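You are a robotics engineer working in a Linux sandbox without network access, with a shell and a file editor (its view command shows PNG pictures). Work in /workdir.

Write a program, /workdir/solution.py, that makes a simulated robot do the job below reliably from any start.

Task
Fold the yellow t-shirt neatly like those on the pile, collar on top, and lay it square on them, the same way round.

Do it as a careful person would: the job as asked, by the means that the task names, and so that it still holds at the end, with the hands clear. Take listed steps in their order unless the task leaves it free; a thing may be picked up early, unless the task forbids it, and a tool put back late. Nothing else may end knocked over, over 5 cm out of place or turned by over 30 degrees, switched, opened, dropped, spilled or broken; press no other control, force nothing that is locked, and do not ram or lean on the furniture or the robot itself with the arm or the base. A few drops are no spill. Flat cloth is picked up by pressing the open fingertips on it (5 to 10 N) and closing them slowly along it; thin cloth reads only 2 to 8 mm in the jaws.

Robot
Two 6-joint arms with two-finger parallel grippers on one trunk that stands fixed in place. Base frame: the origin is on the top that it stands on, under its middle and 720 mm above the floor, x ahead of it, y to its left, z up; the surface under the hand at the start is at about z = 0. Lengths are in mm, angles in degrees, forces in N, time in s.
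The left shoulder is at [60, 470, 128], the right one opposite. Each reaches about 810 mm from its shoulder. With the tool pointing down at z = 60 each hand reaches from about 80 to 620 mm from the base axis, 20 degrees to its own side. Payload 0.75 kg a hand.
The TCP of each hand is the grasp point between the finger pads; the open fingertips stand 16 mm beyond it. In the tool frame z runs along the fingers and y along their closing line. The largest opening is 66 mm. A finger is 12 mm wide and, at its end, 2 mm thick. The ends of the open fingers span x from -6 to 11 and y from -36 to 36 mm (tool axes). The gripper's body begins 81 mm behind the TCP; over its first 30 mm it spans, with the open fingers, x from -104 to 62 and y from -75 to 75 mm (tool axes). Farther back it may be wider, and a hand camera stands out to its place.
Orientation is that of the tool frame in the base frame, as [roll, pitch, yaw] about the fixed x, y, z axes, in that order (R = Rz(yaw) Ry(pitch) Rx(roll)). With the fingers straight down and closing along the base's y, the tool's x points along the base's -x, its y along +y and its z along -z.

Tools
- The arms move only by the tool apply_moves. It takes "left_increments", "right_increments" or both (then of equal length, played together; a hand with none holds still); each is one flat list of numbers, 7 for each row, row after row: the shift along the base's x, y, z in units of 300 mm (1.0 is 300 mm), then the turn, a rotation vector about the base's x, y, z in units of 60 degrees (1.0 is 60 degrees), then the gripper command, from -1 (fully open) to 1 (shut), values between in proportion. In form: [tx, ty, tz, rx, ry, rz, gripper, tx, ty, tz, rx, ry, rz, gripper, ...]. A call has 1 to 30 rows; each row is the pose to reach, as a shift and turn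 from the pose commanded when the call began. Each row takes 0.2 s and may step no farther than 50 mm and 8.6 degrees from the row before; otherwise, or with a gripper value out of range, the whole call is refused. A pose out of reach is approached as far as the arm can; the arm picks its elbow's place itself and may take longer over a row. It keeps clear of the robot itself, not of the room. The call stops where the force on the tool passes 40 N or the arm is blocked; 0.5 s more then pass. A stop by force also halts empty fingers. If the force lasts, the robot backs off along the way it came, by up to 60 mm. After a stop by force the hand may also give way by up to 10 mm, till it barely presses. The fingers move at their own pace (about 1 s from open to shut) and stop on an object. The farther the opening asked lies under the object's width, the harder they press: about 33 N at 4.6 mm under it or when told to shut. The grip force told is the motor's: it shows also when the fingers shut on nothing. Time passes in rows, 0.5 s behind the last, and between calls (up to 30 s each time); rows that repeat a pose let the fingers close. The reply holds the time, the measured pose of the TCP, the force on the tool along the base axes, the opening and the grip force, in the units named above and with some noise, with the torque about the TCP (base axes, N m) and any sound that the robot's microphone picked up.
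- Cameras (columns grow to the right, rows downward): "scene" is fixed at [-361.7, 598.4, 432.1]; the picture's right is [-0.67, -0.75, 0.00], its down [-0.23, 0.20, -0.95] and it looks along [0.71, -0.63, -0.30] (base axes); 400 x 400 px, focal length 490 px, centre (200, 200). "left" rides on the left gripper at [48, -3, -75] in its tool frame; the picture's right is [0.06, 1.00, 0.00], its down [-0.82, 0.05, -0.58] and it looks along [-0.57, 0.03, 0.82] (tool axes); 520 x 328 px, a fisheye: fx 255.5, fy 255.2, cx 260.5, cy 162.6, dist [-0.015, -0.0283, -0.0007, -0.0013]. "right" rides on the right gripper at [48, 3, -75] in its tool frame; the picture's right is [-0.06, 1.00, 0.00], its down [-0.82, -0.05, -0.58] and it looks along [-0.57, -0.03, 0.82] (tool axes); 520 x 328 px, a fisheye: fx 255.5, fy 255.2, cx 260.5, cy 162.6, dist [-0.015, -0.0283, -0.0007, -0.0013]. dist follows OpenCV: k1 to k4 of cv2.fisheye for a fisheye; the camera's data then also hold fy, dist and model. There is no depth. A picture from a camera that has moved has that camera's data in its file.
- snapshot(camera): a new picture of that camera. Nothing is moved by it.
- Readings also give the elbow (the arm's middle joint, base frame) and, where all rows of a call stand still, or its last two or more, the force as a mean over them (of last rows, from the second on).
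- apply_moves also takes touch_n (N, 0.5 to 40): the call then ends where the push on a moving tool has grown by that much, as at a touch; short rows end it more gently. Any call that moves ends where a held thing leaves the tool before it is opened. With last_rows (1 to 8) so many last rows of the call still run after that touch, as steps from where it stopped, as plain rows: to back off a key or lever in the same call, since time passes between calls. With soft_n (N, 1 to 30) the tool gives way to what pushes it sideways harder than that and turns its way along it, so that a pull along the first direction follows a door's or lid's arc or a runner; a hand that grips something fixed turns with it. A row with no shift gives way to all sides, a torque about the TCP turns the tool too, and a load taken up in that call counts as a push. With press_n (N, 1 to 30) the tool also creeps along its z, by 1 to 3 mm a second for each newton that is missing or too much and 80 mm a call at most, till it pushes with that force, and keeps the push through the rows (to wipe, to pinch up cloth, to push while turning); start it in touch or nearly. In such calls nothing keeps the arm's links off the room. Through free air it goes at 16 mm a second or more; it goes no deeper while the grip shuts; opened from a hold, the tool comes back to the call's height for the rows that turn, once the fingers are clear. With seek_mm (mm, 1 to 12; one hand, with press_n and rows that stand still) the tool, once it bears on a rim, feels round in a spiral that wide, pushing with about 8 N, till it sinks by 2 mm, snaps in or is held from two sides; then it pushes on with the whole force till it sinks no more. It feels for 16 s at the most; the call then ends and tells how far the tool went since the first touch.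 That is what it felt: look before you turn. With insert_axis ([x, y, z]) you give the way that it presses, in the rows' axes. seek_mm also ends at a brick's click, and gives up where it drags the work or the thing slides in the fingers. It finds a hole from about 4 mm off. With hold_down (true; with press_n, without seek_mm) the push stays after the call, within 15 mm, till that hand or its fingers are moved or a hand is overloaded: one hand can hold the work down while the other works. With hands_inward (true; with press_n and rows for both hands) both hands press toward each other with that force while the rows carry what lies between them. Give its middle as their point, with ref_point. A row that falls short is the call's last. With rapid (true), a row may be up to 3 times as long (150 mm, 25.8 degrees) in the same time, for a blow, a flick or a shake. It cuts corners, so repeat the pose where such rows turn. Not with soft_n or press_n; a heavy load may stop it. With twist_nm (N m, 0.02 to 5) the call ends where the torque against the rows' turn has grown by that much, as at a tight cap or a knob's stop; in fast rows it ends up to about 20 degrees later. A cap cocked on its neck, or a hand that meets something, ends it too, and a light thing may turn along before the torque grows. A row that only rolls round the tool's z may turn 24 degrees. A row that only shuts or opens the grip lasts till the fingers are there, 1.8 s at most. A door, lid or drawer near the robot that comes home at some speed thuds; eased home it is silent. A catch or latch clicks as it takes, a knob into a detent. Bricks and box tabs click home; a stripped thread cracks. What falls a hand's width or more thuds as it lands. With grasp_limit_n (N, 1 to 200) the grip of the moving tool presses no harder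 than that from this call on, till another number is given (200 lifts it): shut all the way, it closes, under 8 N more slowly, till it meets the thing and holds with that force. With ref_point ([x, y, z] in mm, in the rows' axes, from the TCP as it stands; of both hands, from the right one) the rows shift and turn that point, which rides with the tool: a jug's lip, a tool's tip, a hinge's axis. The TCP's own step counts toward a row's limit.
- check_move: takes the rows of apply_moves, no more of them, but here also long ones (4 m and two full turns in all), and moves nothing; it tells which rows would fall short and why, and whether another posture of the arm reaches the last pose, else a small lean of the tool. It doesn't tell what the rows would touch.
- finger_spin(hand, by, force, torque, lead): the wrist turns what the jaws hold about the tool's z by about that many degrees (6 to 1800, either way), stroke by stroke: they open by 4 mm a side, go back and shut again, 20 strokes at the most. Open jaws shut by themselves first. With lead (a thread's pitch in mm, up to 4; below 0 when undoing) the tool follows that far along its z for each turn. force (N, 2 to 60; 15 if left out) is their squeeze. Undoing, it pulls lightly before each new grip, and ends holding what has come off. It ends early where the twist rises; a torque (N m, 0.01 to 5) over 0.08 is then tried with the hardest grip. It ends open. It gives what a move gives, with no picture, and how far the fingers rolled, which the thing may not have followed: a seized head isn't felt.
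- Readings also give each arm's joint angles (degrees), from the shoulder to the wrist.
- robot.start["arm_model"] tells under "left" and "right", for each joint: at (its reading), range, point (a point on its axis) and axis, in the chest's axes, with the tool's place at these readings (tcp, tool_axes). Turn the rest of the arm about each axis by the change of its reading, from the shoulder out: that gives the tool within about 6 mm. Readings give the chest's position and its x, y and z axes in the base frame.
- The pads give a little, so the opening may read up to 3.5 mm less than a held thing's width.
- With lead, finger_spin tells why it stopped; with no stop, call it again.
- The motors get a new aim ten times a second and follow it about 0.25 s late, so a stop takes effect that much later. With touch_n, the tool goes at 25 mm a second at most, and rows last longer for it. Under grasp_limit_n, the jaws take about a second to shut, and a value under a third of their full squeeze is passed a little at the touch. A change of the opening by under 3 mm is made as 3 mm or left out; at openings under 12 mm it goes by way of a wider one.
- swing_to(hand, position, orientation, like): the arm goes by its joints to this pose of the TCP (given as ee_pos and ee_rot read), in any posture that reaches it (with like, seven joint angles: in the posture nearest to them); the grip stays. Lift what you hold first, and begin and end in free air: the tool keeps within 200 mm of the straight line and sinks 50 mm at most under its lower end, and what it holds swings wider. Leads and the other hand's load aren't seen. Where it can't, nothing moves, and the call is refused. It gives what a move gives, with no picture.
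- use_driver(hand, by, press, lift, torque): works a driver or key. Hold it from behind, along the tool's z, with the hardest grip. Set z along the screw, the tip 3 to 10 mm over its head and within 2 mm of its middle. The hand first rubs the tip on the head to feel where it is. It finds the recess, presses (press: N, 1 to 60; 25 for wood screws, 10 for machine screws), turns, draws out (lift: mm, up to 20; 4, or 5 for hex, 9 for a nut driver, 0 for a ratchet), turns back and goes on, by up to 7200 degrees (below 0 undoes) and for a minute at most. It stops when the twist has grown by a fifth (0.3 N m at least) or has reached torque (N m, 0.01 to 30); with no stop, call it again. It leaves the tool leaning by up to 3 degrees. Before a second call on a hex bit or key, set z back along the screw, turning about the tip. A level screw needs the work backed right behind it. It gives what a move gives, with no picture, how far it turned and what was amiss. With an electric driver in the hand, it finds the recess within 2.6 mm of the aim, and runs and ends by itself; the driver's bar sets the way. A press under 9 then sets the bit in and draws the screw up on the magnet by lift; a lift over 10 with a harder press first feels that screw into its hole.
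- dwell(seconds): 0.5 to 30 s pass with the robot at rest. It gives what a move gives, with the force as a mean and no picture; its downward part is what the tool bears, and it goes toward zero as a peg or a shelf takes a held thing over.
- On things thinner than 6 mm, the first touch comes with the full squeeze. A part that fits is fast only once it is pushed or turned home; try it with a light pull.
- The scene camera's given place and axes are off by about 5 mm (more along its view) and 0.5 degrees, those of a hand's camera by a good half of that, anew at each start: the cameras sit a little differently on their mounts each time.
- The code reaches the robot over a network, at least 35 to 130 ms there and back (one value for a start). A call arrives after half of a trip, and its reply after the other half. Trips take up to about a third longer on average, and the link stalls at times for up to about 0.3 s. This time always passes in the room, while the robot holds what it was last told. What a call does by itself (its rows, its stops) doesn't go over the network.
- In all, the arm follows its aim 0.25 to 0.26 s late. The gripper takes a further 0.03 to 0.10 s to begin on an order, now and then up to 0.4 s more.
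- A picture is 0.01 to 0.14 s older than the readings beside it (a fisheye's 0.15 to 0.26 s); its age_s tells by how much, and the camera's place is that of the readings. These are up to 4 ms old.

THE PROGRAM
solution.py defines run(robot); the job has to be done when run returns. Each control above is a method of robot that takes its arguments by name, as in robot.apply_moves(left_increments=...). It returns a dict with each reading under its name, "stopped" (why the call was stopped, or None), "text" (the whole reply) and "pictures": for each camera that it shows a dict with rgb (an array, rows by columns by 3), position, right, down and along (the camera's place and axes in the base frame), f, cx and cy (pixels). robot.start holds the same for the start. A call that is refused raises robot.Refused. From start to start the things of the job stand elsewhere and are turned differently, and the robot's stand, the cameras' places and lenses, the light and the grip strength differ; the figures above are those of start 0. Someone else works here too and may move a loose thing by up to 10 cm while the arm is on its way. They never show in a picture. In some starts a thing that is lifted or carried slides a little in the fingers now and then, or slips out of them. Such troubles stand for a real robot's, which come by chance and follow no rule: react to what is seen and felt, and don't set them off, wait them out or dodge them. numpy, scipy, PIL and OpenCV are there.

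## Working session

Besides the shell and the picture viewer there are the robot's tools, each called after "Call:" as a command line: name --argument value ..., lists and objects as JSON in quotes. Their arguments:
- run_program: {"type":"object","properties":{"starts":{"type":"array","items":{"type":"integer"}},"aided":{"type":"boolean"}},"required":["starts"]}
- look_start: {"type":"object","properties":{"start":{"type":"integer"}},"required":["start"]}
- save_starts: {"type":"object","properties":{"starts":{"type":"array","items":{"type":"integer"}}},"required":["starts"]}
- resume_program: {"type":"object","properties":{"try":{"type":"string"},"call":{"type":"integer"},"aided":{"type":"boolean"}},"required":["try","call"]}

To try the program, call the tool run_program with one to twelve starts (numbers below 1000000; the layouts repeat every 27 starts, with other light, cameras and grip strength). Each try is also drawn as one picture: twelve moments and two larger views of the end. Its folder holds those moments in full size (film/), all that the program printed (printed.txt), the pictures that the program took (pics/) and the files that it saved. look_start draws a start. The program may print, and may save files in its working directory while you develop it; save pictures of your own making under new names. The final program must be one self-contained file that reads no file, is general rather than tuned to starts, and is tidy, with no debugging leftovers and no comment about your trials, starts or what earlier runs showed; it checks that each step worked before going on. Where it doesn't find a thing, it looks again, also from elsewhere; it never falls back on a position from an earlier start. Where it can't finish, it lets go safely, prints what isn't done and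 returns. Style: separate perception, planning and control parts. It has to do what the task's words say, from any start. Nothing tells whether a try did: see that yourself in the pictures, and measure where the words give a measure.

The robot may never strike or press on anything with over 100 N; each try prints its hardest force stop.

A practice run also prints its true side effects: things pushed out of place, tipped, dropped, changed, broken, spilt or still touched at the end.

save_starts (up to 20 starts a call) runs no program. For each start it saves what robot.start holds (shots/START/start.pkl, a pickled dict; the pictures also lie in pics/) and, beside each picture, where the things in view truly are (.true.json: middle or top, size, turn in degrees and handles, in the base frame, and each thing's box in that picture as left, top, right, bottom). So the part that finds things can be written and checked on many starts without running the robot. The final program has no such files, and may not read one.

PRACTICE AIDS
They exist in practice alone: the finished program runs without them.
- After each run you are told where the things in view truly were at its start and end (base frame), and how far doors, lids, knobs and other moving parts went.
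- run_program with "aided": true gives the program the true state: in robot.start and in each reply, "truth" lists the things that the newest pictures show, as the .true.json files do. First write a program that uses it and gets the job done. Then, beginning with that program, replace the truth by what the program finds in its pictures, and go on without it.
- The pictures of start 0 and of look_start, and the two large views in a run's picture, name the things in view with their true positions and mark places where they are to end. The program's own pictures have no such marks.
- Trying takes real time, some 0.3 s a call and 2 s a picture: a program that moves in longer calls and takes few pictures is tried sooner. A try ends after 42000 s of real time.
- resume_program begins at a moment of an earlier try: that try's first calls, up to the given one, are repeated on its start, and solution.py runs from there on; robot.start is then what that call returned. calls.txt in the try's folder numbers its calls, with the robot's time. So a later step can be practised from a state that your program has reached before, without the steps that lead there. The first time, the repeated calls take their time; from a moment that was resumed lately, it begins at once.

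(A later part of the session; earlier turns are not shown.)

```bash
cd /workdir; cat dev/lg.sh; for s in 28 29 31 35 37 38; do echo "== $s"; grep -v "^  pile\|^  shift" runs/028_start$s/log.txt | cut -c1-150 | sed 's/STEP //; s/ call / @/; s/ real / t/' | tr '\n' '|' | fold -w 4000; echo; done
```

```text
#!/bin/bash
# concise log: lg.sh RUN
for d in $(ls -d /workdir/runs/$1_start* | sort -t t -k3 -n); do echo -n "== ${d##*start}: "; grep -v "^  \[\|^  pile\|^  shift\|^ fold\|^pile" $d/log.txt | cut -c1-110 | awk '/^STEP/{printf "%s(%s) ", $2,$4; next} {gsub(/ +/," "); printf "|%s| ", $0}'; echo; done
== 28
pile [ 115.  -200.8   31.1  180.   221.2] 38.0 placement (array([376.,  84.]), np.float64(117.5))|VARIANT 1 25.0 60.0 1.4 18.0|drag @54 t250|  [57] t=78.6 t22 l [ 78.3 255.3  17.7] F[ 0.1  2.9 15.2] w45.7 |  [58] t=84.2 t209 l [ 78.6 252.3  18. ] F[-1.4  0.1 10.5] w4.3 |  [60] t=89.2 t196 l [249.2  -0.1 533.5] F[-3.1  4.4 -6.5] w4.0 |  [62] t=93.8 t163 l [567.9 343.6  24.6] F[-6.3  1.2 -0.1] w4.0 |  [64] t=95.8 t46 l [569.7 344.2  80.5] F[-0.1 -0.9 -2.8] w46.4 |lay_by_ends @87 t1000|  [91] t=131.6 t19 l [567.1 333.5  17.3] F[0.2 0.  2.8] w46.1 r [352.5   0.4  18. ] F[1.9 2.8 7.8] w46.1 |  [92] t=132.4 t29 l [567.2 333.5  17.2] F[-2.1  0.4  5.9] w45.7 r [352.6   0.6  17.9] F[-0.4  1.1  7.3] w46.1 |  [93] t=134.7 t99 l [568.5 332.2  17.2] F[ 1.1 -1.4  5.8] w3.2 r [352.9   1.6  17.8] F[-2.7 -5.   5.8] w4.0 |  [95] t=138.6 t148 l [204.9 318.1 358.8] F[ 2.2 -1.9  2.8] w3.2 r [209.6 -85.7 360.3] F[3.4 7.4 5.8] w4.0 |  [97] t=143.0 t145 l [593.2 318.5  24.4] F[-0.9  0.1  0.9] w3.2 r [589.1 -91.1  23.4] F[-8.8 -6.   0.5] w4.0 |  [99] t=144.9 t58 l [592.9 319.6  79.8] F[ 0.3 -0.6 -3. ] w46.4 r [592.2 -89.8  88.4] F[-7.6 -5.9 -1.9] w46.1 |lay_by_hem @122 t1612|  [126] t=179.5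 t19 l [270.7 238.1  19.4] F[-0.1  0.5  9.9] w45.7 r [277.8 -36.6  21.1] F[-0.4  0.8  2.6] w46.1 |  [127] t=180.8 t46 l [282.4 226.   19. ] F[-5.3  3.6 14.8] w2.5 r [288.6 -25.3  18.4] F[-3.  -5.8  1.7] w2.9 |  [131] t=182.0 t21 l [282.6 225.9  19. ] F[-4.3  2.8 15.9] w2.5 r [289.3 -24.2  18.4] F[-4.4 -5.2  1.6] w2.9 |  [135] t=187.6 t143 l [374.1 372.4 444.8] F[-4.   1.3 -5.5] w2.2 r [145.3 234.1 431.8] F[-1.  -8.2 -3.1] w2.5 |  [139] t=192.9 t142 l [579.  -14.4  29.1] F[0.4 0.3 3. ] w2.2 r [ 350.6 -142.    25.7] F[ 3.4  4.2 -1.3] w2.5 |  [143] t=195.6 t62 l [590.4 -34.5  79.3] F[-0.3 -0.9 -2.8] w46.1 r [ 362.1 -162.7   80.7] F[ 0.4  1.  -2.2] w46.1 |fold_side @155 t2157| fold [ 1.4 92. ] [1, 1] shape [378.3  84.3] 115.0 [] 4.9|  [159] t=213.7 t21 l [551.4 277.3  19. ] F[ 2.1 -0.7 12.8] w46.1 r [593.5 -59.8  20.2] F[-1.1 -1.5  3.2] w46.1 |  [160] t=214.9 t40 l [539.3 271.7  19.2] F[ 6.2 -1.5 10.9] w3.2 r [580.3 -54.6  20. ] F[9.2 4.9 5.1] w2.2 |  [164] t=216.1 t27 l [539.2 271.7  19.2] F[ 5.8 -1.9 10.3] w3.2 r [580.2 -54.6  20. ] F[7.6 4.1 5.9] w2.2 |  [168] t=220.1 t111 l [295.  152.8  32.9] F[1.2 0.  1.8] w3.2 r [531.6 -88.7  35.4] F[10.1  6.4 -1.8] w2.2 |  [172] t=222.3 t74 l [295.4 150.6  87.7] F[-0.4 -0.2 -2.5] w46.1 r [528.8 -87.   87.6] F[ 4.3  3.6 -1.1] w46.1 |fold_side @185 t2555| fold [178.6 106.3] [1, 1] shape [385.5  82.5] 115.7 [ 0.7 77.8] 3.6|  [190] t=245.8 t22 l [128.5  66.4  19.2] F[-0.4  1.8 12.2] w46.1 r [ 366.6 -155.    18.4] F[1.  0.5 5.5] w45.7 |  [191] t=247.0 t60 l [141.   68.8  19.5] F[-0.1 -4.5 10. ] w2.5 r [ 373.9 -143.1   18.6] F[-4.1 -4.4  5.3] w2.9 |  [195] t=248.2 t33 l [141.   68.9  19.5] F[-0.1 -4.   9.2] w2.5 r [ 374.1 -142.7   18.6] F[-3.6 -4.8  5.8] w2.9 |  [199] t=252.2 t111 l [365.8 168.7  33. ] F[ 0.3 -0.5  1.2] w2.2 r [ 391.7 -142.3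   34.8] F[1.2 0.7 2.3] w2.5 |  [203] t=254.4 t54 l [367.8 168.2  87.9] F[ 0.4 -0.9 -1.9] w46.1 r [ 391.  -144.3   87.1] F[-0.7 -0.3 -2.3] w46.1 |fold_half @216 t2961| strip [375.7  65.3 114.8 185.3 440.3]|  [220] t=275.7 t55 l [363.2 272.6  20.1] F[-0.8  0.4  8.9] w50.0 r [232.6 214.6  19.5] F[0.5 4.1 7.2] w49.7 |  [221] t=276.9 t59 l [366.3 255.8  21.4] F[-2.1  1.9 11.6] w4.3 r [243.6 204.6  20.8] F[1.4 9.9 5.1] w2.9 |  [225] t=278.1 t39 l [366.4 255.2  21.4] F[-3.2  2.8 10.7] w3.6 r [243.7 204.4  20.8] F[0.7 9.8 5.4] w2.9 |  [229] t=280.7 t89 l [355.8 260.5 226.4] F[ 0.8  0.5 -2.6] w3.6 r [239.8 201.3 225.4] F[-2.5 -9.5 -2.7] w2.5 |  [233] t=284.5 t136 l [480.6   1.6  38.8] F[-0.1 -1.9  3.2] w3.2 r [358.4 -51.9  40.8] F[0.6 1.4 1.1] w2.5 |  [237] t=287.2 t78 l [502.9 -34.7  94.9] F[ 5.7 -5.3 -0.2] w46.4 r [375.1 -92.9  90.6] F[-0.5 -2.  -3.3] w46.4 | packet [369.6  55.3 291.5] 209x230 f0.90 g6/17 s4.0 None|lay_on_pile @255 t3615|  [259] t=313.1 t37 l [473.5  44.3  28.2] F[1.6 0.3 7.5] w59.8 r [3
26.9 -12.7  23.3] F[-0.3  1.7  2. ] w60.1 |  [260] t=313.9 t38 l [473.4  44.3  28.3] F[0.2 1.  6.5] w59.8 r [326.9 -12.7  22.6] F[1.5 0.4 8.1] w60.1 |  [261] t=315.6 t79 l [455.5  40.2  30.3] F[ 3.4 -2.7  8.3] w6.8 r [344.6  -1.2  24.8] F[-1.6 -3.   7.5] w7.2 |  [265] t=316.9 t65 l [455.4  40.2  30.4] F[ 4.  -3.4  7.9] w6.8 r [344.8  -1.1  24.9] F[-2.6 -2.8  7.5] w7.2 |  [269] t=321.7 t294 l [  -1.7 -191.1  234.6] F[ 1.5  9.2 -4.4] w6.1 r [  58.7 -289.1  239.4] F[ 0.2  2.  -0.2] w6.5 |  [273] t=324.7 t307 l [ 116.6 -130.4   75.4] F[-0.5 -1.   3.1] w5.8 r [ 186.2 -228.8   78.2] F[0.6 1.2 2.6] w6.5 |  [277] t=327.3 t168 l [ 115.  -113.6  127.5] F[ 0.   0.4 -2.6] w46.1 r [ 195.4 -240.7  130.7] F[-0.4 -0.6 -2.2] w46.4 |ON PILE [ 4.3  7.1 -7.8] 203x230 f0.86 g6/18 s3.9 the folded shirt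 is not square|Starting again: the folded shirt is not square|VARIANT 1 0.0 52.0 2.1 8.0|drag @295 t4840|  [299] t=355.7 t35 l [ 240.1 -153.8   63.3] F[ 4.  -7.5  1.2] w46.1 |  [300] t=356.6 t48 l [ 240.  -153.5   63.3] F[ 1.8 -2.8 -1.3] w45.7 |  [301] t=357.4 t39 l [ 240.  -153.4   63.5] F[ 3.8 -8.5 -1.1] w45.7 |  [302] t=358.2 t39 l [ 240.  -153.4   63.6] F[ 4.2 -6.7 -0.1] w45.7 |  [303] t=359.0 t39 l [ 240.  -153.4   63.7] F[ 2.3 -7.2 -0.9] w45.7 |  [304] t=360.5 t71 l [ 239.1 -152.    59.9] F[ 1.8 -3.5  0.4] w1.4 |  [306] t=363.9 t138 l [261.4  15.6 538.7] F[ 0.5 -1.1 -2.2] w1.4 |  [308] t=368.5 t162 l [575.9 355.8  25.9] F[-6.4  1.1 -0.2] w1.4 |  [310] t=370.4 t66 l [579.9 356.5  78.8] F[ 0.2  0.5 -2.8] w46.1 |lay_by_ends @333 t5630|  [337] t=405.0 t22 l [564.6 349.5  18.3] F[-0.7 -1.4  2.5] w46.1 r [354.9  12.9  20. ] F[0.5 1.9 1.2] w46.1 |  [338] t=410.6 t228 l [563.3 350.   18.1] F[-3.6  0.5  4.2] w2.9 r [355.5  11.6  17. ] F[-0.7  1.4  2.1] w3.2 |  [340] t=414.4 t142 l [210.7 315.6 360.9] F[ 2.1 -1.8  2.5] w2.9 r [208.4 -85.3 361. ] F[3.3 7.4 5.4] w3.2 |  [342] t=418.5 t165 l [597.8 316.9  22.6] F[-7.1  1.8  0.2] w2.9 r [588.4 -87.6  25. ] F[-9.5 -5.9 -0.7] w3.2 |  [344] t=420.5 t64 l [598.9 316.7  78.6] F[ 0.8 -0.4 -2.5] w46.1 r [587.9 -88.4  74.8] F[-0.4 -1.3 -2.3] w46.1 |lay_by_ends @355 t6340|  [360] t=444.2 t13 l [596.2 304.9  17.3] F[1.3 0.  4.6] w45.7 r [353.1 -33.3  21.5] F[1.5 1.9 1.9] w46.1 |  [361] t=446.2 t72 l [597.7 303.9  17.1] F[ 1.4 -0.6  4.2] w2.9 r [352.6 -34.3  17.8] F[ 0.3 -0.2  1.4] w2.2 |  [363] t=450.4 t167 l [203.6 326.8 359.8] F[ 2.5 -1.4  1.9] w2.9 r [211.2 -96.3 362. ] F[-2.8 -6.2 -4.8] w2.2 |  [365] t=454.6 t174 l [593.7 327.   24.8] F[-7.2  0.8 -0.2] w2.9 r [ 592.3 -102.    24.5] F[-10.   -5.4   0. ] w2.2 |  [367] t=456.8 t61 l [592.8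 327.8  79.1] F[ 2.5  0.3 -2.4] w45.7 r [ 590.6 -102.9   81.9] F[-1.  -0.1 -3. ] w45.4 |lay_by_ends @390 t6972|  [394] t=492.4 t29 l [435.  331.6  19.5] F[ 0.5 -1.1  3.5] w45.7 r [583.9 -92.5  14. ] F[2.  2.  2.7] w45.4 |  [395] t=498.0 t278 l [434.5 331.4  19.1] F[-2.9 -0.3  3.5] w4.0 r [582.5 -90.1  13.5] F[0.8 2.2 4.7] w2.2 |  [397] t=502.2 t197 l [208.3 334.  360.1] F[ 0.7 -2.1  1.8] w4.0 r [ 203.2 -103.7  359.8] F[2.1 2.2 0.5] w2.2 |  [399] t=506.4 t178 l [598.2 334.7  24.3] F[-7.4  1.8  0. ] w4.0 r [ 585.9 -103.4   24.7] F[-9.6 -5.8  0.4] w2.2 |  [401] t=508.4 t75 l [599.9 336.6  77.6] F[ 0.2 -0.3 -2.4] w45.7 r [ 586.7 -104.2   80.4] F[-0.3  0.7 -2.7] w46.1 |drag @424 t7878|  [427] t=542.4 t19 l [446.3 307.8  18.3] F[-0.7  0.4 10.2] w45.7 |  [428] t=543.9 t64 l [446.5 305.8  18.5] F[-0.7 -2.2 10.9] w4.0 |  [430] t=548.6 t212 l [254.1   3.4 536.6] F[-1.8  5.6 -6.8] w3.2 |  [432] t=553.2 t167 l [570.9 344.9  22.8] F[-5.7  0.9  1.6] w3.2 |  [434] t=555.1 t43 l [572.7 346.7  76.8] F[ 0.7  0.2 -3. ] w46.4 |lay_by_ends @457 t8481|  [461] t=590.1 t15 l [580.2 346.3  19.9] F[-1.   0.9  2. ] w46.1 r [262.8  44.5  19. ] F[-0.6 -0.8  2. ] w46.1 |  [462] t=595.8 t201 l [580.6 345.7  17.1] F[3.1 0.9 3.4] w2.2 r [262.5  44.1  16.5] F[0.2 0.8 2. ] w3.6 |  [464] t=599.7 t128 l [204.2 331.4 361.4] F[ 2.3 -1.2  2.3] w2.2 r [208.9 -99.2 360. ] F[1.7 8.  4.8] w3.2 |  [466] t=603.9 t133 l [592.3 33
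2.   24.2] F[-7.   1.7  0.2] w2.2 r [ 596.5 -102.5   27.8] F[-7.9 -4.8  1.6] w3.2 |  [468] t=606.0 t50 l [595.1 333.7  79.8] F[ 1.9  0.  -2.2] w46.1 r [ 596.4 -106.3   79.7] F[-0.2  0.4 -1.9] w45.7 |lay_by_ends @491 t9129|  [495] t=640.5 t11 l [432.5 308.9  20.4] F[ 0.9 -0.4  2.8] w46.1 r [ 601.  -118.6   23. ] F[ 3.4 -1.1  9.3] w45.0 |  [496] t=646.1 t227 l [432.1 309.4  18.9] F[-0.9  0.3  3.1] w4.0 r [ 605.  -119.7   22.7] F[6.4 1.5 4.9] w2.5 |  [498] t=650.2 t169 l [208.5 335.2 358.5] F[ 1.  -1.1  2.2] w4.0 r [ 208.9 -105.6  362.6] F[3.  6.  3.4] w2.5 |  [500] t=654.6 t168 l [599.3 335.6  24.6] F[-7.7  1.3  0.6] w4.0 r [ 591.2 -106.9   26.8] F[2.9 1.9 0.4] w2.5 |  [502] t=656.8 t66 l [598.5 336.7  82.2] F[ 0.8 -0.8 -2.4] w45.7 r [ 590.  -108.3   78.5] F[-0.8  0.  -1.2] w46.4 |lay_by_ends @525 t9882|  [529] t=691.6 t16 l [452.  302.7  19.1] F[0.3 0.4 1.1] w45.7 r [ 593.2 -118.3   22.8] F[ 4.8 -1.1  9. ] w45.4 |  [530] t=693.1 t46 l [450.3 301.   17. ] F[-0.3 -0.5  1.8] w2.9 r [ 595.3 -118.9   22.4] F[ 3.7 -0.7  6.2] w2.2 |  [532] t=697.0 t120 l [207.3 338.1 358.9] F[ 1.2 -2.2  1.6] w2.9 r [ 206.9 -104.1  359.5] F[1.9 7.3 4.5] w2.2 |  [534] t=701.2 t134 l [596.7 336.5  22.3] F[-7.5  0.7 -0.2] w2.9 r [ 591.5 -106.8   26.1] F[-9.1 -6.2  0.1] w2.2 |  [536] t=703.3 t85 l [599.  336.4  76.3] F[ 0.5 -0.4 -3. ] w45.7 r [ 592.5 -106.7   81.4] F[ 0.2 -0.1 -2.7] w46.1 |drag @559 t10406|  [562] t=736.6 t23 l [436.3 118.2  19.3] F[ 0.  -1.2  4.3] w45.7 |  [563] t=738.6 t72 l [437.2 117.6  19.1] F[-0.3  0.8  5.9] w3.2 |  [565] t=743.8 t137 l [255.8   0.5 535.4] F[-2.1  4.9 -6.3] w2.9 |  [567] t=748.3 t145 l [573.  340.4  26.6] F[-2.8  0.9  0.5] w2.9 |  [569] t=750.3 t33 l [573.8 343.1  79.4] F[ 0.2 -1.4 -2.2] w46.1 |lay_by_ends @592 t10930|CUT|
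== 29
pile [ 168.9 -216.9  -13.9  181.3  218.7] 38.0 placement (array([384.,  76.]), np.float64(120.0))|VARIANT 2 0.0 60.0 2.1 8.0|drag @54 t242|  [57] t=79.9 t43 l [140.3 265.5  21.8] F[ 0.9  2.3 16.4] w45.8 |  [58] t=81.3 t85 l [140.2 264.8  20.3] F[ 1.2 -1.  10.4] w2.1 |  [60] t=86.7 t230 l [253.8   2.1 527.4] F[-3.   5.5 -7.1] w2.1 |  [62] t=91.3 t169 l [560.3 346.5  22.6] F[-8.3  1.9  1.7] w2.1 |  [64] t=93.2 t69 l [561.  347.2  75. ] F[-1.2 -0.2 -2. ] w46.0 |lay_by_ends @75 t934|  [80] t=118.3 t24 l [556.9 337.9  16. ] F[-1.8 -1.1  6.4] w45.5 r [363.8 -18.7  18.7] F[1.2 0.9 7.9] w46.0 |  [81] t=124.0 t239 l [558.5 336.7  16. ] F[-0.9 -0.7  7.3] w2.9 r [364.3 -17.4  18.4] F[-1.  -1.1  8.7] w5.2 |  [83] t=127.6 t127 l [214.7 285.4 360.4] F[ 2.5 -2.8  3.2] w2.6 r [ 203.3 -135.3  357.4] F[2.1 6.1 3.9] w4.4 |  [85] t=131.7 t135 l [589.8 279.4  20.9] F[-8.9  2.8  0.1] w2.6 r [ 584.6 -134.    20.8] F[-9.3 -4.3  1.2] w4.4 |  [87] t=133.9 t76 l [590.9 280.6  76.6] F[ 1.1 -0.5 -3.1] w46.0 r [ 587.9 -136.7   77.8] F[7.5 5.6 0.7] w46.0 |lay_by_hem @98 t1609|  [103] t=158.3 t25 l [329.2  59.2  18.6] F[ 0.5 -1.1  8.9] w45.8 r [ 448.6 -163.    21.4] F[-1.1 -1.  11.6] w45.8 |  [104] t=160.0 t72 l [343.4  52.6  18.4] F[-3.8  5.4  9.2] w3.4 r [ 458.  -148.4   20.8] F[-4.7 -5.1 13.3] w2.9 |  [108] t=161.1 t31 l [343.5  52.5  18.4] F[-3.8  4.3  9.6] w3.4 r [ 458.1 -148.3   20.8] F[-5.3 -4.1 13.3] w2.9 |  [112] t=167.0 t180 l [345.9 364.1 444.3] F[ 3.3 -2.6  5.8] w3.1 r [159.1 227.9 423.4] F[-1.1 -8.9 -3.5] w2.9 |  [116] t=172.2 t152 l [566.2 -27.3  20.1] F[-8.6  9.   1.6] w3.1 r [ 377.8 -141.3   24.1] F[2.9 4.1 2.3] w2.9 |  [120] t=174.6 t66 l [565.4 -28.   69.6] F[ 0.5 -0.2 -3. ] w46.3 r [ 377.1 -144.2   76.4] F[ 0.2  0.2 -3.2] w46.3 |lay_by_hem @133 t2251|  [137] t=196.4 t27 l [579.5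 -45.6  16.8] F[ 4.1 -4.6  8.3] w46.0 r [ 341.5 -124.9   20.2] F[-0.9 -0.6 10.8] w45.8 |  [138] t=198.2 t63 l [567.2 -54.7  17.3] F[ 6.6 -7.4  6.7] w2.9 r [ 349.8 -108.3   19.7] F[-3.7 -5.1 14.3] w3.4 |  [142] t=199.2 t43 l [567.1 -54.7  17.3] F[ 6.8 -6.7  6.9] w2.9 r [ 349.9 -108.1   19.7] F[-4.1 -5.6 14.5] w3.4 |  [146] t=205.0 t274 l [358.4 361.9 446.9] F[ 4.1 -1.9  6.8] w2.6 r [158.  227.7 425.5] F[ -0.5 -10.5  -4.1] w3.4 |  [150] t=210.4 t161 l [580.4 -25.3  16. ] F[-0.7  2.1  0.1] w2.6 r [ 378.7 -140.5   26.4] F[3.4 4.8 1.5] w3.4 |  [154] t=212.6 t91 l [578.9 -25.1  77.6] F[ 5.  -5.  -1.5] w46.3 r [ 378.5 -142.    77. ] F[-0.6  1.  -2.6] w45.5 |drag @167 t3062|  [171] t=234.6 t15 l [421.7 229.4  16.3] F[0.3 0.4 4.9] w45.8 |  [172] t=236.0 t32 l [423.8 229.1  16.3] F[ 1.7 -1.3  5.6] w2.3 |  [174] t=240.3 t111 l [255.9   4.  525.1] F[-1.5  6.3 -7.8] w2.3 |  [176] t=244.9 t126 l [563.7 351.2  21.6] F[-4.6  0.6  0.5] w2.1 |  [178] t=246.8 t35 l [563.4 351.9  75.6] F[-0.8 -0.6 -2.7] w46.0 |lay_by_ends @201 t3495|  [205] t=280.9 t21 l [560.  337.3  19.2] F[ 1.3 -1.3  1.5] w46.0 r [361.9 -40.9  16.9] F[-2.4 -2.4 10.4] w45.5 |  [206] t=286.5 t184 l [558.6 337.9  16.2] F[-2.5 -1.6  2.9] w4.2 r [365.1 -41.6  16.7] F[-1.6 -2.5  9. ] w2.9 |  [208] t=290.2 t119 l [215.  297.7 361.2] F[ 2.9 -2.7  3.4] w4.2 r [ 210.5 -146.5  355.5] F[2.1 5.2 3.3] w2.6 |  [210] t=294.3 t191 l [593.7 288.6  22.4] F[-8.8  3.4 -0.4] w4.2 r [ 589.2 -148.4   18.1] F[-9.9 -5.2  0.7] w2.6 |  [212] t=296.4 t62 l [595.  290.   79.8] F[-1.1  0.7 -3. ] w46.3 r [ 589.8 -150.9   73.2] F[9.6 6.4 0.3] w46.0 |lay_by_ends @223 t4145|  [228] t=319.9 t20 l [595.2 280.2  16. ] F[ 2.2 -2.2 10.4] w45.2 r [ 366.1 -111.4   16.4] F[-1.3 -2.3 11.2] w45.8 |  [229] t=325.6 t348 l [596.6 279.4  15.8] F[-0.6 -1.3  6.4] w3.4 r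 [ 363.8 -108.1   16.7] F[-1.8 -2.7  9.1] w2.9 |  [231] t=329.4 t206 l [214.1 301.2 358.4] F[ 2.5 -2.6  3.5] w3.4 r [ 206.5 -153.4  356.3] F[2.9 4.1 4.1] w2.9 |  [233] t=333.5 t203 l [590.7 294.1  23.2] F[-10.1   1.5   0.1] w3.4 r [ 586.5 -152.4   20.6] F[-8.3 -4.3 -0.4] w2.9 |  [235] t=335.4 t57 l [589.4 295.8  77.4] F[-0.3  0.4 -2. ] w45.8 r [ 589.2 -154.1   72. ] F[-6.7 -3.6 -0.7] w45.8 |lay_by_hem
 @246 t5071|  [251] t=359.1 t35 l [282.8 219.8  18.5] F[-0.2  1.2  9.3] w45.5 r [273.8 -53.3  18.8] F[ 0.5 -0.3 14.3] w45.2 |  [252] t=360.8 t90 l [293.8 206.6  18.5] F[-2.5  4.3 13. ] w3.1 r [282.2 -40.5  18.9] F[-4.5 -6.6 11.6] w2.6 |  [256] t=361.8 t41 l [293.8 206.5  18.5] F[-2.7  5.2 13.6] w3.1 r [282.3 -40.4  19. ] F[-3.9 -5.1 11.4] w2.6 |  [260] t=366.9 t211 l [357.5 372.5 444.2] F[ 3.7 -1.7  5.3] w2.9 r [151.4 223.8 422.5] F[-0.6 -8.4 -4.2] w2.3 |  [264] t=372.2 t191 l [576.4 -17.6  19.3] F[-5.9  6.1  2.3] w2.9 r [ 368.6 -146.5   21.5] F[ 3.9  4.4 -0.7] w2.6 |  [268] t=374.2 t75 l [577.2 -15.8  73. ] F[-0.3  0.2 -1.7] w46.3 r [ 369.2 -147.6   72.9] F[-0.4  0.  -2.9] w45.5 |fold_side @280 t5867| fold [ 2.1 92.7] [1, 1] shape [379.4  83.6] 119.6 [] 7.3|  [284] t=392.0 t28 l [542.6 282.1  17.8] F[ 1.9 -0.3  7.4] w46.0 r [588.7 -26.8  17.9] F[-1.9 -1.4  4.6] w45.5 |  [285] t=393.2 t63 l [529.9 278.7  17.7] F[ 7.5 -2.1  8.3] w3.1 r [577.8 -23.3  17.9] F[7.8 4.8 6.6] w3.1 |  [289] t=394.2 t49 l [529.5 278.7  17.7] F[ 7.4 -2.5  8.3] w3.1 r [577.6 -23.3  17.9] F[6.9 4.7 6.4] w3.1 |  [293] t=398.1 t221 l [304.4 134.4  33.4] F[ 1.2 -1.   1.6] w3.1 r [545.3 -57.3  29.5] F[-8.6 -5.5  0.9] w3.1 |  [297] t=400.2 t87 l [303.3 136.4  85.6] F[ 1.   0.9 -2.7] w46.0 r [544.8 -54.5  81.6] F[ 8.1  5.8 -0.9] w46.3 |fold_side @310 t6484| fold [177.9 109. ] [1, 1] shape [398.1  71.4] 118.3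 [ 2.6 76.3] 4.7|  [315] t=423.4 t27 l [140.1  48.6  19.3] F[-0.6  1.3 15.8] w46.0 r [ 392.1 -160.5   17.7] F[-0.9  0.2  8.8] w45.8 |  [316] t=425.1 t108 l [151.9  52.9  19.4] F[-0.9 -6.2 10.8] w2.6 r [ 398.4 -143.8   18. ] F[-3.5 -3.8 12.2] w2.9 |  [320] t=426.2 t49 l [151.9  53.   19.4] F[-0.8 -5.6 10.2] w2.6 r [ 398.4 -143.8   18. ] F[-2.9 -4.1 11.3] w2.9 |  [324] t=430.1 t200 l [365.4 160.   30.7] F[ 0.5 -0.2  2.1] w2.3 r [ 389.  -159.5   28.8] F[-0.9 -0.6  1.5] w2.9 |  [328] t=432.1 t88 l [368.2 163.7  82.3] F[-0.4  0.  -2.4] w46.3 r [ 389.3 -158.9   83.9] F[-0.9  0.2 -1.5] w46.5 |fold_half @341 t7106| strip [384.2  45.6 115.7 186.7 439.9]|  [346] t=456.2 t49 l [359.  262.9  18.2] F[-0.5  0.7  8.5] w49.9 r [240.5 189.7  19. ] F[-0.9 -4.   7.2] w50.7 |  [347] t=457.9 t158 l [364.2 243.7  18.9] F[-1.2  1.4 13. ] w7.5 r [250.6 177.3  20. ] F[1.2 7.1 8.3] w6.2 |  [351] t=458.9 t62 l [364.3 243.4  18.9] F[-0.9  2.4 12.9] w7.5 r [250.7 177.2  20. ] F[1.  7.  7.8] w6.2 |  [355] t=461.4 t161 l [355.6 254.2 225. ] F[ 1.   0.  -3.1] w2.9 r [245.5 175.7 211.3] F[ 0.1 -0.2 -2.9] w5.7 |  [359] t=465.1 t193 l [476.6  -9.   34.2] F[ 0.4 -0.4  2. ] w2.9 r [357.1 -63.6  31.7] F[0.5 0.2 2.2] w5.7 |  [363] t=467.8 t119 l [499.1 -47.7  82.5] F[-0.3  1.1 -2.1] w45.8 r [ 378.5 -105.4   84.9] F[-0.8  0.4 -2.6] w45.5 | packet [408.3  35.  289.7] 195x219 f0.92 g4/8 s3.5 None|lay_on_pile @382 t8045|  [387] t=497.5 t42 l [496.3  25.3  16.9] F[-2.4  2.4  9.6] w59.0 r [352.9 -24.7  24. ] F[-2.1 -1.7  7.6] w59.5 |  [388] t=499.2 t105 l [485.   24.7  14.7] F[ 6.3 -3.7 10.3] w7.8 r [371.9 -16.1  26.2] F[-2.4 -4.3 10.1] w6.8 |  [392] t=500.3 t66 l [484.9  24.7  14.7] F[ 5.4 -3.7  9.5] w7.8 r [372.  -16.1  26.2] F[-2.1 -4.1  9.6] w6.8 |  [396] t=504.3 t188 l [  98.  -129.7  225.1] F[-0.2  5.  -3.3]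 w7.0 r [  61.8 -249.8  225.8] F[ 1.   0.  -2.8] w6.0 |  [400] t=507.0 t174 l [ 225.3 -164.1   69.7] F[-3.6  8.8 -1.1] w7.0 r [ 194.9 -278.3   73.2] F[-0.3  1.2  3.9] w6.0 |  [404] t=509.3 t106 l [ 229.7 -157.7  125.5] F[-1.2  3.1 -2.9] w46.0 r [ 195.6 -284.8  127.3] F[-0.7  0.8 -2. ] w46.0 |ON PILE [-13.1   1.9   0.7] 194x215 f0.89 g3/16 s5.8 None|PLACE OK|Starting again: forced|VARIANT 2 25.0 52.0 1.4 18.0|drag @423 t8960|  [427] t=536.7 t54 l [ 269.3 -148.9   37.5] F[ 5.5 -9.2 -2. ] w46.0 |  [428] t=537.5 t37 l [ 268.7 -148.    29.9] F[  6.6 -11.5  -1.4] w46.0 |  [429] t=538.3 t30 l [ 268.6 -147.6   23.8] F[ 4.  -6.9 -1.5] w46.0 |  [430] t=539.1 t12 l [ 268.7 -148.8   22.6] F[ 4.7 -8.6 -0.5] w46.0 |  [431] t=540.1 t12 l [ 268.4 -148.5   21.3] F[ 1.4 -2.  -0.7] w46.0 |  [432] t=541.5 t37 l [
< truncated lines 12-23 >
...135.9   16.9] F[-3.8 -1.8  5.5] w4.0 |  [365] t=516.9 t171 l [200.8 336.4 359.7] F[ 2.7 -2.1  2.9] w3.1 r [ 201.5 -126.8  354.5] F[3.1 5.9 4. ] w3.7 |  [367] t=520.9 t150 l [577.5 330.2  20.8] F[-8.6  1.9 -0.1] w3.1 r [ 578.5 -120.8   18. ] F[-7.8 -4.6  0.5] w3.7 |  [369] t=522.8 t76 l [579.9 332.2  77.1] F[ 0.1  0.1 -2.4] w45.6 r [ 581.5 -121.8   69.1] F[-0.1 -0.3 -1.8] w46.5 |lay_by_ends @392 t8456|  [396] t=554.6 t10 l [571.  327.9  17.1] F[-0.8 -0.7  2.4] w45.6 r [358.1  61.   15.4] F[-2.6 -4.   5.3] w45.6 |  [397] t=555.9 t30 l [572.  327.6  16.5] F[ 2.3 -0.4  4.3] w3.4 r [357.3  64.   15.3] F[-2.5 -3.7  4. ] w2.8 |  [399] t=560.3 t149 l [202.4 281.2 356.1] F[ 2.2 -3.6  2.6] w3.1 r [200.6 -74.1 354. ] F[2.6 6.6 4. ] w2.8 |  [401] t=564.4 t158 l [578.8 278.   22.3] F[-8.1  2.3  0.3] w3.1 r [577.4 -69.6  20.3] F[-5.8 -3.3  1.1] w2.5 |  [403] t=566.2 t56 l [579.9 278.4  76.1] F[ 1.   0.2 -2. ] w46.5 r [578.5 -72.5  69.7] F[9. 7. 0.] w45.9 |lay_by_hem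 @414 t8926|drag @414 t8926|  [417] t=584.6 t14 l [185.6 132.8  16.4] F[-0.6 -1.3  1.9] w45.9 |  [418] t=586.0 t37 l [186.1 132.3  15.9] F[ 0.5 -1.1  2.6] w2.8 |  [420] t=591.8 t190 l [257.6  12.2 516.5] F[-2.9  5.2 -7.2] w2.8 |  [422] t=596.1 t140 l [550.6 362.4  22.5] F[-7.3  0.2 -0.4] w2.8 |  [424] t=598.0 t44 l [551.5 362.8  78.4] F[-0.6  0.  -2.8] w45.9 |lay_by_ends @447 t9454|  [451] t=631.1 t19 l [558.4 349.4  17. ] F[-0.4 -0.8  3.5] w45.6 r [284.2   3.9  15.3] F[-0.2  1.1  1.9] w45.9 |  [452] t=632.6 t60 l [559.5 348.3  16.5] F[ 2.7 -1.2  5.5] w2.8 r [287.2   3.4  14.3] F[2.1 1.8 5. ] w4.0 |  [454] t=636.2 t127 l [201.4 330.8 363.7] F[ 2.2 -1.9  3. ] w2.5 r [ 203.  -127.1  356.7] F[2.6 5.5 5. ] w4.0 |  [456] t=640.3 t132 l [579.8 329.6  24.6] F[-8.2  2.  -0.5] w2.5 r [ 579.8 -122.8   19.9] F[-7.8 -5.9 -0.3] w3.7 |  [458] t=642.1 t34
 l [579.9 329.9  78. ] F[ 2.5 -0.7 -1.3] w46.2 r [ 581.  -122.9   70.4] F[ 0.7  0.8 -1.8] w46.2 |lay_by_hem @481 t9935|  [485] t=674.2 t16 l [280.5 249.6  17.9] F[-1.5  2.1 12. ] w45.6 r [266.4 -52.7  16.8] F[0.4 0.9 9.2] w45.6 |  [486] t=675.9 t49 l [293.  236.4  18. ] F[-3.6  2.8 14.9] w4.3 r [279.1 -41.1  16.7] F[-2.5 -2.9  6.1] w3.4 |  [490] t=676.8 t21 l [293.  236.4  18. ] F[-3.4  2.4 14.4] w4.3 r [279.1 -41.1  16.7] F[-1.8 -3.2  6.4] w3.4 |  [494] t=681.9 t130 l [359.5 390.2 441.5] F[-4.2  1.1 -5.4] w4.0 r [130.3 239.4 422.4] F[ 0.  -8.6 -2.9] w3.4 |  [498] t=686.8 t158 l [572.9   1.   15.2] F[-7.3  6.2 -0.5] w4.0 r [ 336.7 -142.7   23. ] F[ 3.9  4.4 -0.5] w3.4 |  [502] t=688.7 t91 l [573.4   2.6  65.2] F[ 8.9 -8.2  0. ] w45.6 r [ 337.3 -141.8   77.6] F[-0.1 -0.4 -2. ] w45.6 |drag @514 t10514|CUT|
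== 38
pile [ 121.6 -223.    20.2  179.9  219.1] 38.0 placement (array([376.,  84.]), np.float64(117.5))|VARIANT 11 0.0 52.0 1.4 18.0|drag @54 t258|  [57] t=76.0 t45 l [134.4 208.4  17.8] F[ 0.8  2.  16.2] w46.1 |  [58] t=78.2 t151 l [131.5 205.8  17.2] F[-1.5  0.6 14.2] w4.0 |  [60] t=82.6 t228 l [254.7   6.2 522.6] F[-3.5  5.2 -6.9] w3.6 |  [62] t=87.0 t228 l [554.9 354.4  23. ] F[-6.6  2.1  1.5] w3.6 |  [64] t=88.8 t45 l [556.1 356.5  77.1] F[-0.5 -0.5 -2.4] w46.4 |drag @87 t1062|  [90] t=121.0 t27 l [393.7 180.5  18. ] F[ 1.2 -1.   1.8] w46.1 |  [91] t=126.5 t257 l [391.8 178.5  16.9] F[-0.2 -1.1  4.8] w3.6 |  [93] t=131.2 t174 l [262.9   1.1 522.8] F[-1.4  5.5 -6.5] w3.6 |  [95] t=135.6 t160 l [557.4 348.2  22. ] F[-7.5  1.2 -0.2] w3.6 |  [97] t=137.6 t67 l [557.5 350.5  77.1] F[-0.7  0.  -3. ] w46.1 |lay_by_ends @120 t1850|  [124] t=171.7 t21 l [562.7 341.6  16. ] F[0.5 0.4 6.8] w45.7 r [321.9  38.   18.5] F[1.  0.5 9. ] w45.7 |  [125] t=173.2 t53 l [562.7 337.5  16.1] F[-0.6 -0.3  4.9] w2.9 r [317.9  41.3  18.4] F[ 1.8  5.5 10.2] w3.6 |  [127] t=177.3 t156 l [209.4 292.3 356.3] F[ 2.7 -2.2  2.8] w2.9 r [ 206.3 -110.1  360.6] F[3.2 6.5 4.3] w3.2 |  [129] t=181.3 t146 l [585.6 288.4  19.7] F[-8.5  2.1 -0.2] w2.9 r [ 588.4 -108.2   24.7] F[-7.8 -5.  -0.5] w3.2 |  [131] t=183.2 t49 l [586.1 288.1  76. ] F[-0.1 -0.2 -2.6] w45.7 r [ 589.7 -108.6   78.6] F[10.3  7.3  1. ] w45.7 |lay_by_hem @142 t2341|  [147] t=206.4 t16 l [326.6 274.5  17. ] F[-2.1 -0.3  9.2] w45.4 r [282.   -8.3  20.6] F[ 0.5 -0.3  4.2] w45.7 |  [148] t=208.1 t61 l [338.1 263.   17.1] F[-4.9  4.2 14.4] w3.2 r [292.4   2.2  20.4] F[-2.8 -5.3  4.5] w3.6 |  [152] t=208.9 t30 l [338.2 262.9  17.1] F[-4.5  2.8 14.8] w3.2 r [292.5   2.2  20.4] F[-3.5 -5.7  4.2] w3.6 |  [156] t=214.1 t218 l [359.3 388.5 441.3]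 F[ 4.  -1.5  5.6] w3.2 r [148.5 242.5 429.7] F[ -1.1 -10.8  -4.9] w3.6 |  [160] t=219.0 t158 l [568.7  -4.5  16.7] F[-8.2  7.7  1.2] w2.9 r [ 346.5 -131.8   27. ] F[ 3.9  3.5 -0.5] w3.2 |  [164] t=221.3 t64 l [570.6  -4.2  70.2] F[-1.2  1.2 -2.4] w46.1 r [ 346.8 -131.4   81. ] F[-0.2  0.6 -2. ] w45.7 |drag @177 t3000|  [180] t=239.8 t21 l [126.8  90.2  14.4] F[1.4 0.1 4.3] w46.1 |  [181] t=240.5 t28 l [126.8  90.   14.4] F[ 0.   2.1 10.9] w45.4 |  [182] t=246.1 t183 l [126.8  88.4  14.4] F[0.9 0.4 9.6] w3.2 |  [184] t=251.7 t158 l [258.2   7.8 522.5] F[-2.4  5.2 -8.1] w2.9 |  [186] t=256.1 t123 l [558.  358.1  21. ] F[-7.   1.1  0. ] w2.9 |  [188] t=257.9 t28 l [561.5 357.7  76.1] F[-1.1  0.1 -2.8] w46.1 |lay_by_ends @211 t3641|  [215] t=291.3 t19 l [552.  353.1  16.8] F[ 1.7 -0.8  1.5] w46.1 r [388.7  15.3  22.5] F[1.6 0.7 1.2] w45.7 |  [216] t=296.9 t202 l [552.2 352.7  15.9] F[ 1.6 -1.6  5.2] w2.5 r [386.8  14.3  19.9] F[-5.6 -8.7  1.6] w4.7 |  [218] t=300.6 t170 l [208.3 285.7 358.9] F[ 3.7 -2.8  2.8] w2.5 r [ 199.4 -102.5  362.2] F[3.6 7.7 4.9] w4.3 |  [220] t=304.6 t150 l [583.7 282.3  22.1] F[-8.8  3.2  0.3] w2.5 r [ 583.1 -102.3   23.9] F[-9.6 -6.   0.7] w4.3 |  [222] t=306.6 t67 l [584.7 282.   77.7] F[-0.8  0.1 -3. ] w45.7 r [ 584.8 -105.    78.1] F[-0.7  0.2 -3.3] w46.1 |lay_by_hem @233 t4329|  [238] t=329.9 t29 l [324.8  75.4  16.5] F[0.7 0.3 6. ] w45.4 r [ 461.4 -169.5   20.4] F[0.2 1.3 2.2] w45.7 |  [239] t=331.6 t114 l [339.7  68.9  16.4] F[-4.7  5.1  9. ] w2.9 r [ 467.4 -155.    19.6] F[-5.7 -5.   5.5] w4.0 |  [243] t=332.5 t54 l [339.8  68.8  16.4] F[-4.3  4.4  9.7] w2.9 r [ 467.5 -154.9   19.6] F[-6.1 -4.7  5.1] w4.0 |  [247] t=338.4 t255 l [359.6 385.3 441.7] F[ 3.6 -1.7  5.6] w2.9 r [145.2 241.6 428. ] F[ -1.6 -10.3  -5. ] w4.0 |  [251] t=343.3 t210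 l [567.8  -7.2  16.4] F[-7.1  7.5  1.2] w2.9 r [ 347.9 -131.8   26.4] F[ 3.8  5.7 -0.7] w4.0 |  [255] t=345.6 t91 l [569.3  -8.1  70.4] F[-0.3  1.1 -2.7] w46.1 r [ 346.4 -132.2   81.2] F[-1.   0.1 -2.8] w45.7 |fold_side @267 t5215| fold [ 1.4 91.9] [1, 1] shape [364.7  83. ] 119.8 [] 3.5|  [271] t=362.7 t32 l [467.3 298.4  19.1] F[-1.1 -0.4 10.6] w46.1 r [586.6 -30.7  28. ] F[4.7 3.2 9.3] w45.7 |  [272
] t=363.9 t54 l [458.1 292.8  19. ] F[ 6.5 -1.5 10.2] w3.6 r [572.5 -26.6  28.1] F[8.5 6.1 8.2] w2.5 |  [276] t=364.8 t38 l [457.9 292.8  19. ] F[ 6.1 -1.3  9.2] w3.6 r [572.4 -26.7  28.1] F[9.3 6.  7.7] w2.5 |  [280] t=368.5 t174 l [300.1 196.1  32.8] F[1.8 0.7 1.8] w3.6 r [530.8 -61.7  43.1] F[-4.6 -2.6 -0.1] w2.5 |  [284] t=370.6 t64 l [299.6 196.5  85. ] F[-0.1 -0.2 -2.1] w45.7 r [525.6 -63.6  88.9] F[ 7.5  4.8 -0.2] w46.4 |fold_side @297 t5682| fold [178.6  99.3] [1, 1] shape [378.   80.3] 120.7 [-0.2 84.6] 2.7|  [302] t=395.3 t23 l [191.8  56.   16.6] F[ 0.9 -0.8 10.9] w45.7 r [ 364.  -156.6   20. ] F[0.9 0.6 5.1] w46.1 |  [303] t=396.4 t56 l [201.4  59.9  16.5] F[ 0.  -5.2  9.7] w4.0 r [ 368.9 -139.3   19.8] F[-4.9 -5.   9.5] w3.6 |  [307] t=397.3 t46 l [201.4  59.9  16.5] F[ 0.4 -5.3 10.1] w4.0 r [ 369.  -139.1   19.8] F[-4.2 -5.6  8.9] w3.6 |  [311] t=400.8 t192 l [329.8 134.7  31.9] F[ 0.6 -1.5  1.1] w4.0 r [ 413.3 -124.7   35.9] F[-2.8 -1.5  1.8] w3.6 |  [315] t=402.8 t87 l [330.  136.4  83. ] F[-0.7 -0.7 -2.8] w45.7 r [ 414.4 -127.5   86.6] F[-0.2  0.7 -2. ] w45.7 |fold_half @328 t6222| strip [378.6  70.7 120.  175.6 437.1]|  [333] t=425.8 t37 l [336.5 292.3  17.4] F[-0.6 -0.7  7. ] w49.7 r [216.4 193.9  15.9] F[-0.6  1.7  9. ] w49.7 |  [334] t=427.5 t103 l [342.5 277.9  18.7] F[-3.4  3.4 11.8] w2.9 r [228.6 183.1  17.1] F[1.4 9.3 7.5] w6.8 |  [338] t=428.4 t42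 l [342.6 277.7  18.7] F[-4.1  3.1 11.9] w2.9 r [228.6 183.1  17.1] F[1.7 9.3 7.1] w6.8 |  [342] t=430.7 t101 l [338.6 279.9 221.3] F[-0.6 -0.1 -1.7] w2.9 r [223.4 182.5 220.4] F[-1.9 -8.6 -2.3] w3.2 |  [346] t=434.2 t205 l [483.6  35.5  30.5] F[-1.2  1.7  1.4] w2.9 r [357.7 -47.9  36.8] F[0.7 0.9 2.4] w3.2 |  [350] t=436.7 t140 l [507.7  -2.   75.1] F[-0.2  0.1 -2.5] w46.1 r [378.5 -88.4  87.2] F[-1.1  0.  -2.8] w46.1 | packet [383.   53.  294.3] 188x220 f0.91 g4/9 s4.3 None|lay_on_pile @369 t7016|  [373] t=464.9 t45 l [474.9  51.9  16.8] F[-1.3  1.9  6.2] w51.8 r [333.7  -8.6  25.3] F[0.1 0.4 6.5] w51.8 |  [374] t=466.6 t143 l [462.8  44.6  17.8] F[ 1.7 -2.6  7.6] w7.6 r [347.6   0.4  28.6] F[-3.3 -3.3 10.2] w7.6 |  [378] t=467.5 t90 l [462.7  44.6  17.9] F[ 1.8 -1.9  8.4] w7.6 r [347.7   0.4  28.6] F[-2.6 -2.7  9.4] w7.6 |  [382] t=471.8 t340 l [  25.6 -183.1  218.3] F[ 1.5  8.9 -2.3] w6.8 r [  40.7 -303.1  235.9] F[ 0.5 -0.7 -0.8] w6.5 |  [386] t=474.3 t187 l [ 151.  -143.6   72. ] F[  0.9 -11.7   0.9] w6.5 r [ 179.1 -258.1   80.5] F[0.3 0.4 2.6] w6.5 |  [390] t=480.8 t273 l [ 150.  -125.5  126.5] F[ 0.7 -0.8 -2.8] w45.7 r [ 186.7 -273.1  134.9] F[-0.2  0.  -2.4] w46.4 |ON PILE [-3.1  5.3  0.4] 184x216 f0.87 g7/15 s3.4 the folded shirt is not square|Starting again: the folded shirt is not square|VARIANT 11 25.0 60.0 2.1 8.0|drag @408 t8248|  [412] t=506.3 t31 l [ 230.6 -181.7   51.6] F[ 3.6 -6.7  2.3] w45.7 |  [413] t=507.6 t66 l [ 227.  -182.3   51.7] F[ 2.4 -7.1  1.9] w1.4 |  [415] t=511.1 t104 l [261.   19.2 521.8] F[-0.5  0.  -2.3] w1.4 |  [417] t=515.5 t104 l [560.1 368.4  26. ] F[-7.3  0.8  3.3] w1.4 |  [419] t=517.4 t64 l [561.9 370.1  78. ] F[-0.8  0.7 -2.3] w46.4 |lay_by_ends @442 t8740|  [446] t=549.6 t33 l [560.4 362.3  17.3] F[ 2.3 -0.9 11.7] w46.4 r [359.1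  26.7  19.9] F[3.8 5.4 9.5] w45.7 |  [447] t=555.1 t248 l [560.9 364.8  17.6] F[-3.5  1.2  6.8] w3.2 r [358.8  26.5  20. ] F[0.2 0.4 5.2] w2.5 |  [449] t=559.0 t122 l [209.1 300.4 358. ] F[ 2.2 -2.4  3.7] w3.2 r [ 203.  -106.8  362. ] F[3.  6.9 6.1] w2.2 |  [451] t=563.0 t113 l [583.6 296.1  21.4] F[-7.9  2.1 -0.6] w3.2 r [ 586.  -107.4   24. ] F[-1.9 -0.9  0.2] w2.2 |  [453] t=564.9 t63 l [586.9 295.3  76.1] F[-1.2 -0.6 -2.6] w46.1 r [ 585.7 -109.6   80.1] F[ 7.5  4.9 -0.4] w46.4 |lay_by_ends @464 t9393|  [469] t=588.0 t23 l [581.2 290.9  15.9] F[ 2.2 -1.9  9.9] w45.4 r [328.4  -6.3  18.3] F[ 0.9 -0.4  7.9] w45.7 |  [470] t=590.0 t61 l [582.3 289.2  15.6] F[ 3.5 -1.8  4.9] w2.9 r [326.2  -3.   18.2] F[-2.2 -2.6  4.1] w2.2 |  [472] t=594.5 t150 l [203.6 294.1 358.5] F[ 2.4 -2.1  3.6] w2.5 r
 [ 202.6 -111.5  360.6] F[2.8 7.8 5.2] w1.8 |  [474] t=598.5 t133 l [581.3 288.7  21.9] F[-9.3  2.6  0.6] w2.5 r [ 585.2 -110.5   25.6] F[-9.9 -5.5 -0.6] w1.8 |  [476] t=600.5 t59 l [582.4 288.5  77.5] F[-0.6 -0.4 -3. ] w45.7 r [ 585.6 -112.2   79.2] F[10.4  6.6  0.3] w46.1 |lay_by_ends @487 t9899|  [492] t=624.3 t15 l [411.  257.9  16.5] F[-2.  -0.3  9. ] w45.7 r [ 585.7 -102.6   11.2] F[1.3 1.4 1.1] w46.1 |  [493] t=626.1 t48 l [411.4 257.5  16.4] F[0.  0.1 8.6] w3.2 r [ 583.5 -100.     9.4] F[-1.7 -0.6  4.8] w2.2 |  [495] t=630.1 t110 l [212.1 301.5 358.8] F[ 2.6 -3.   4.6] w3.2 r [ 193.9 -114.7  359.7] F[2.4 6.  4.2] w2.2 |  [497] t=634.3 t127 l [589.5 296.8  24. ] F[-9.5  3.  -0.7] w3.2 r [ 579.8 -115.3   26.1] F[-8.8 -4.   0.4] w2.2 |  [499] t=636.2 t36 l [588.6 297.   78.5] F[-0.1 -1.  -3.1] w46.4 r [ 580.9 -115.3   77.4] F[-0.9 -1.3 -2.2] w46.1 |drag @510 t10309|  [513] t=656.0 t29 l [421.5 261.6  15.5] F[-0.2 -0.3 10.7] w46.1 |  [514] t=661.6 t224 l [421.4 261.   15.5] F[-2.3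  0.1  8.2] w3.6 |  [516] t=666.4 t135 l [263.1   9.2 522.9] F[-2.6  5.3 -8.5] w3.6 |  [518] t=670.8 t149 l [560.6 355.2  23.1] F[-7.2  0.5  0.4] w3.2 |  [520] t=672.6 t29 l [561.7 355.2  77.9] F[-0.5  0.9 -2. ] w46.1 |lay_by_ends @543 t10983|CUT|
```

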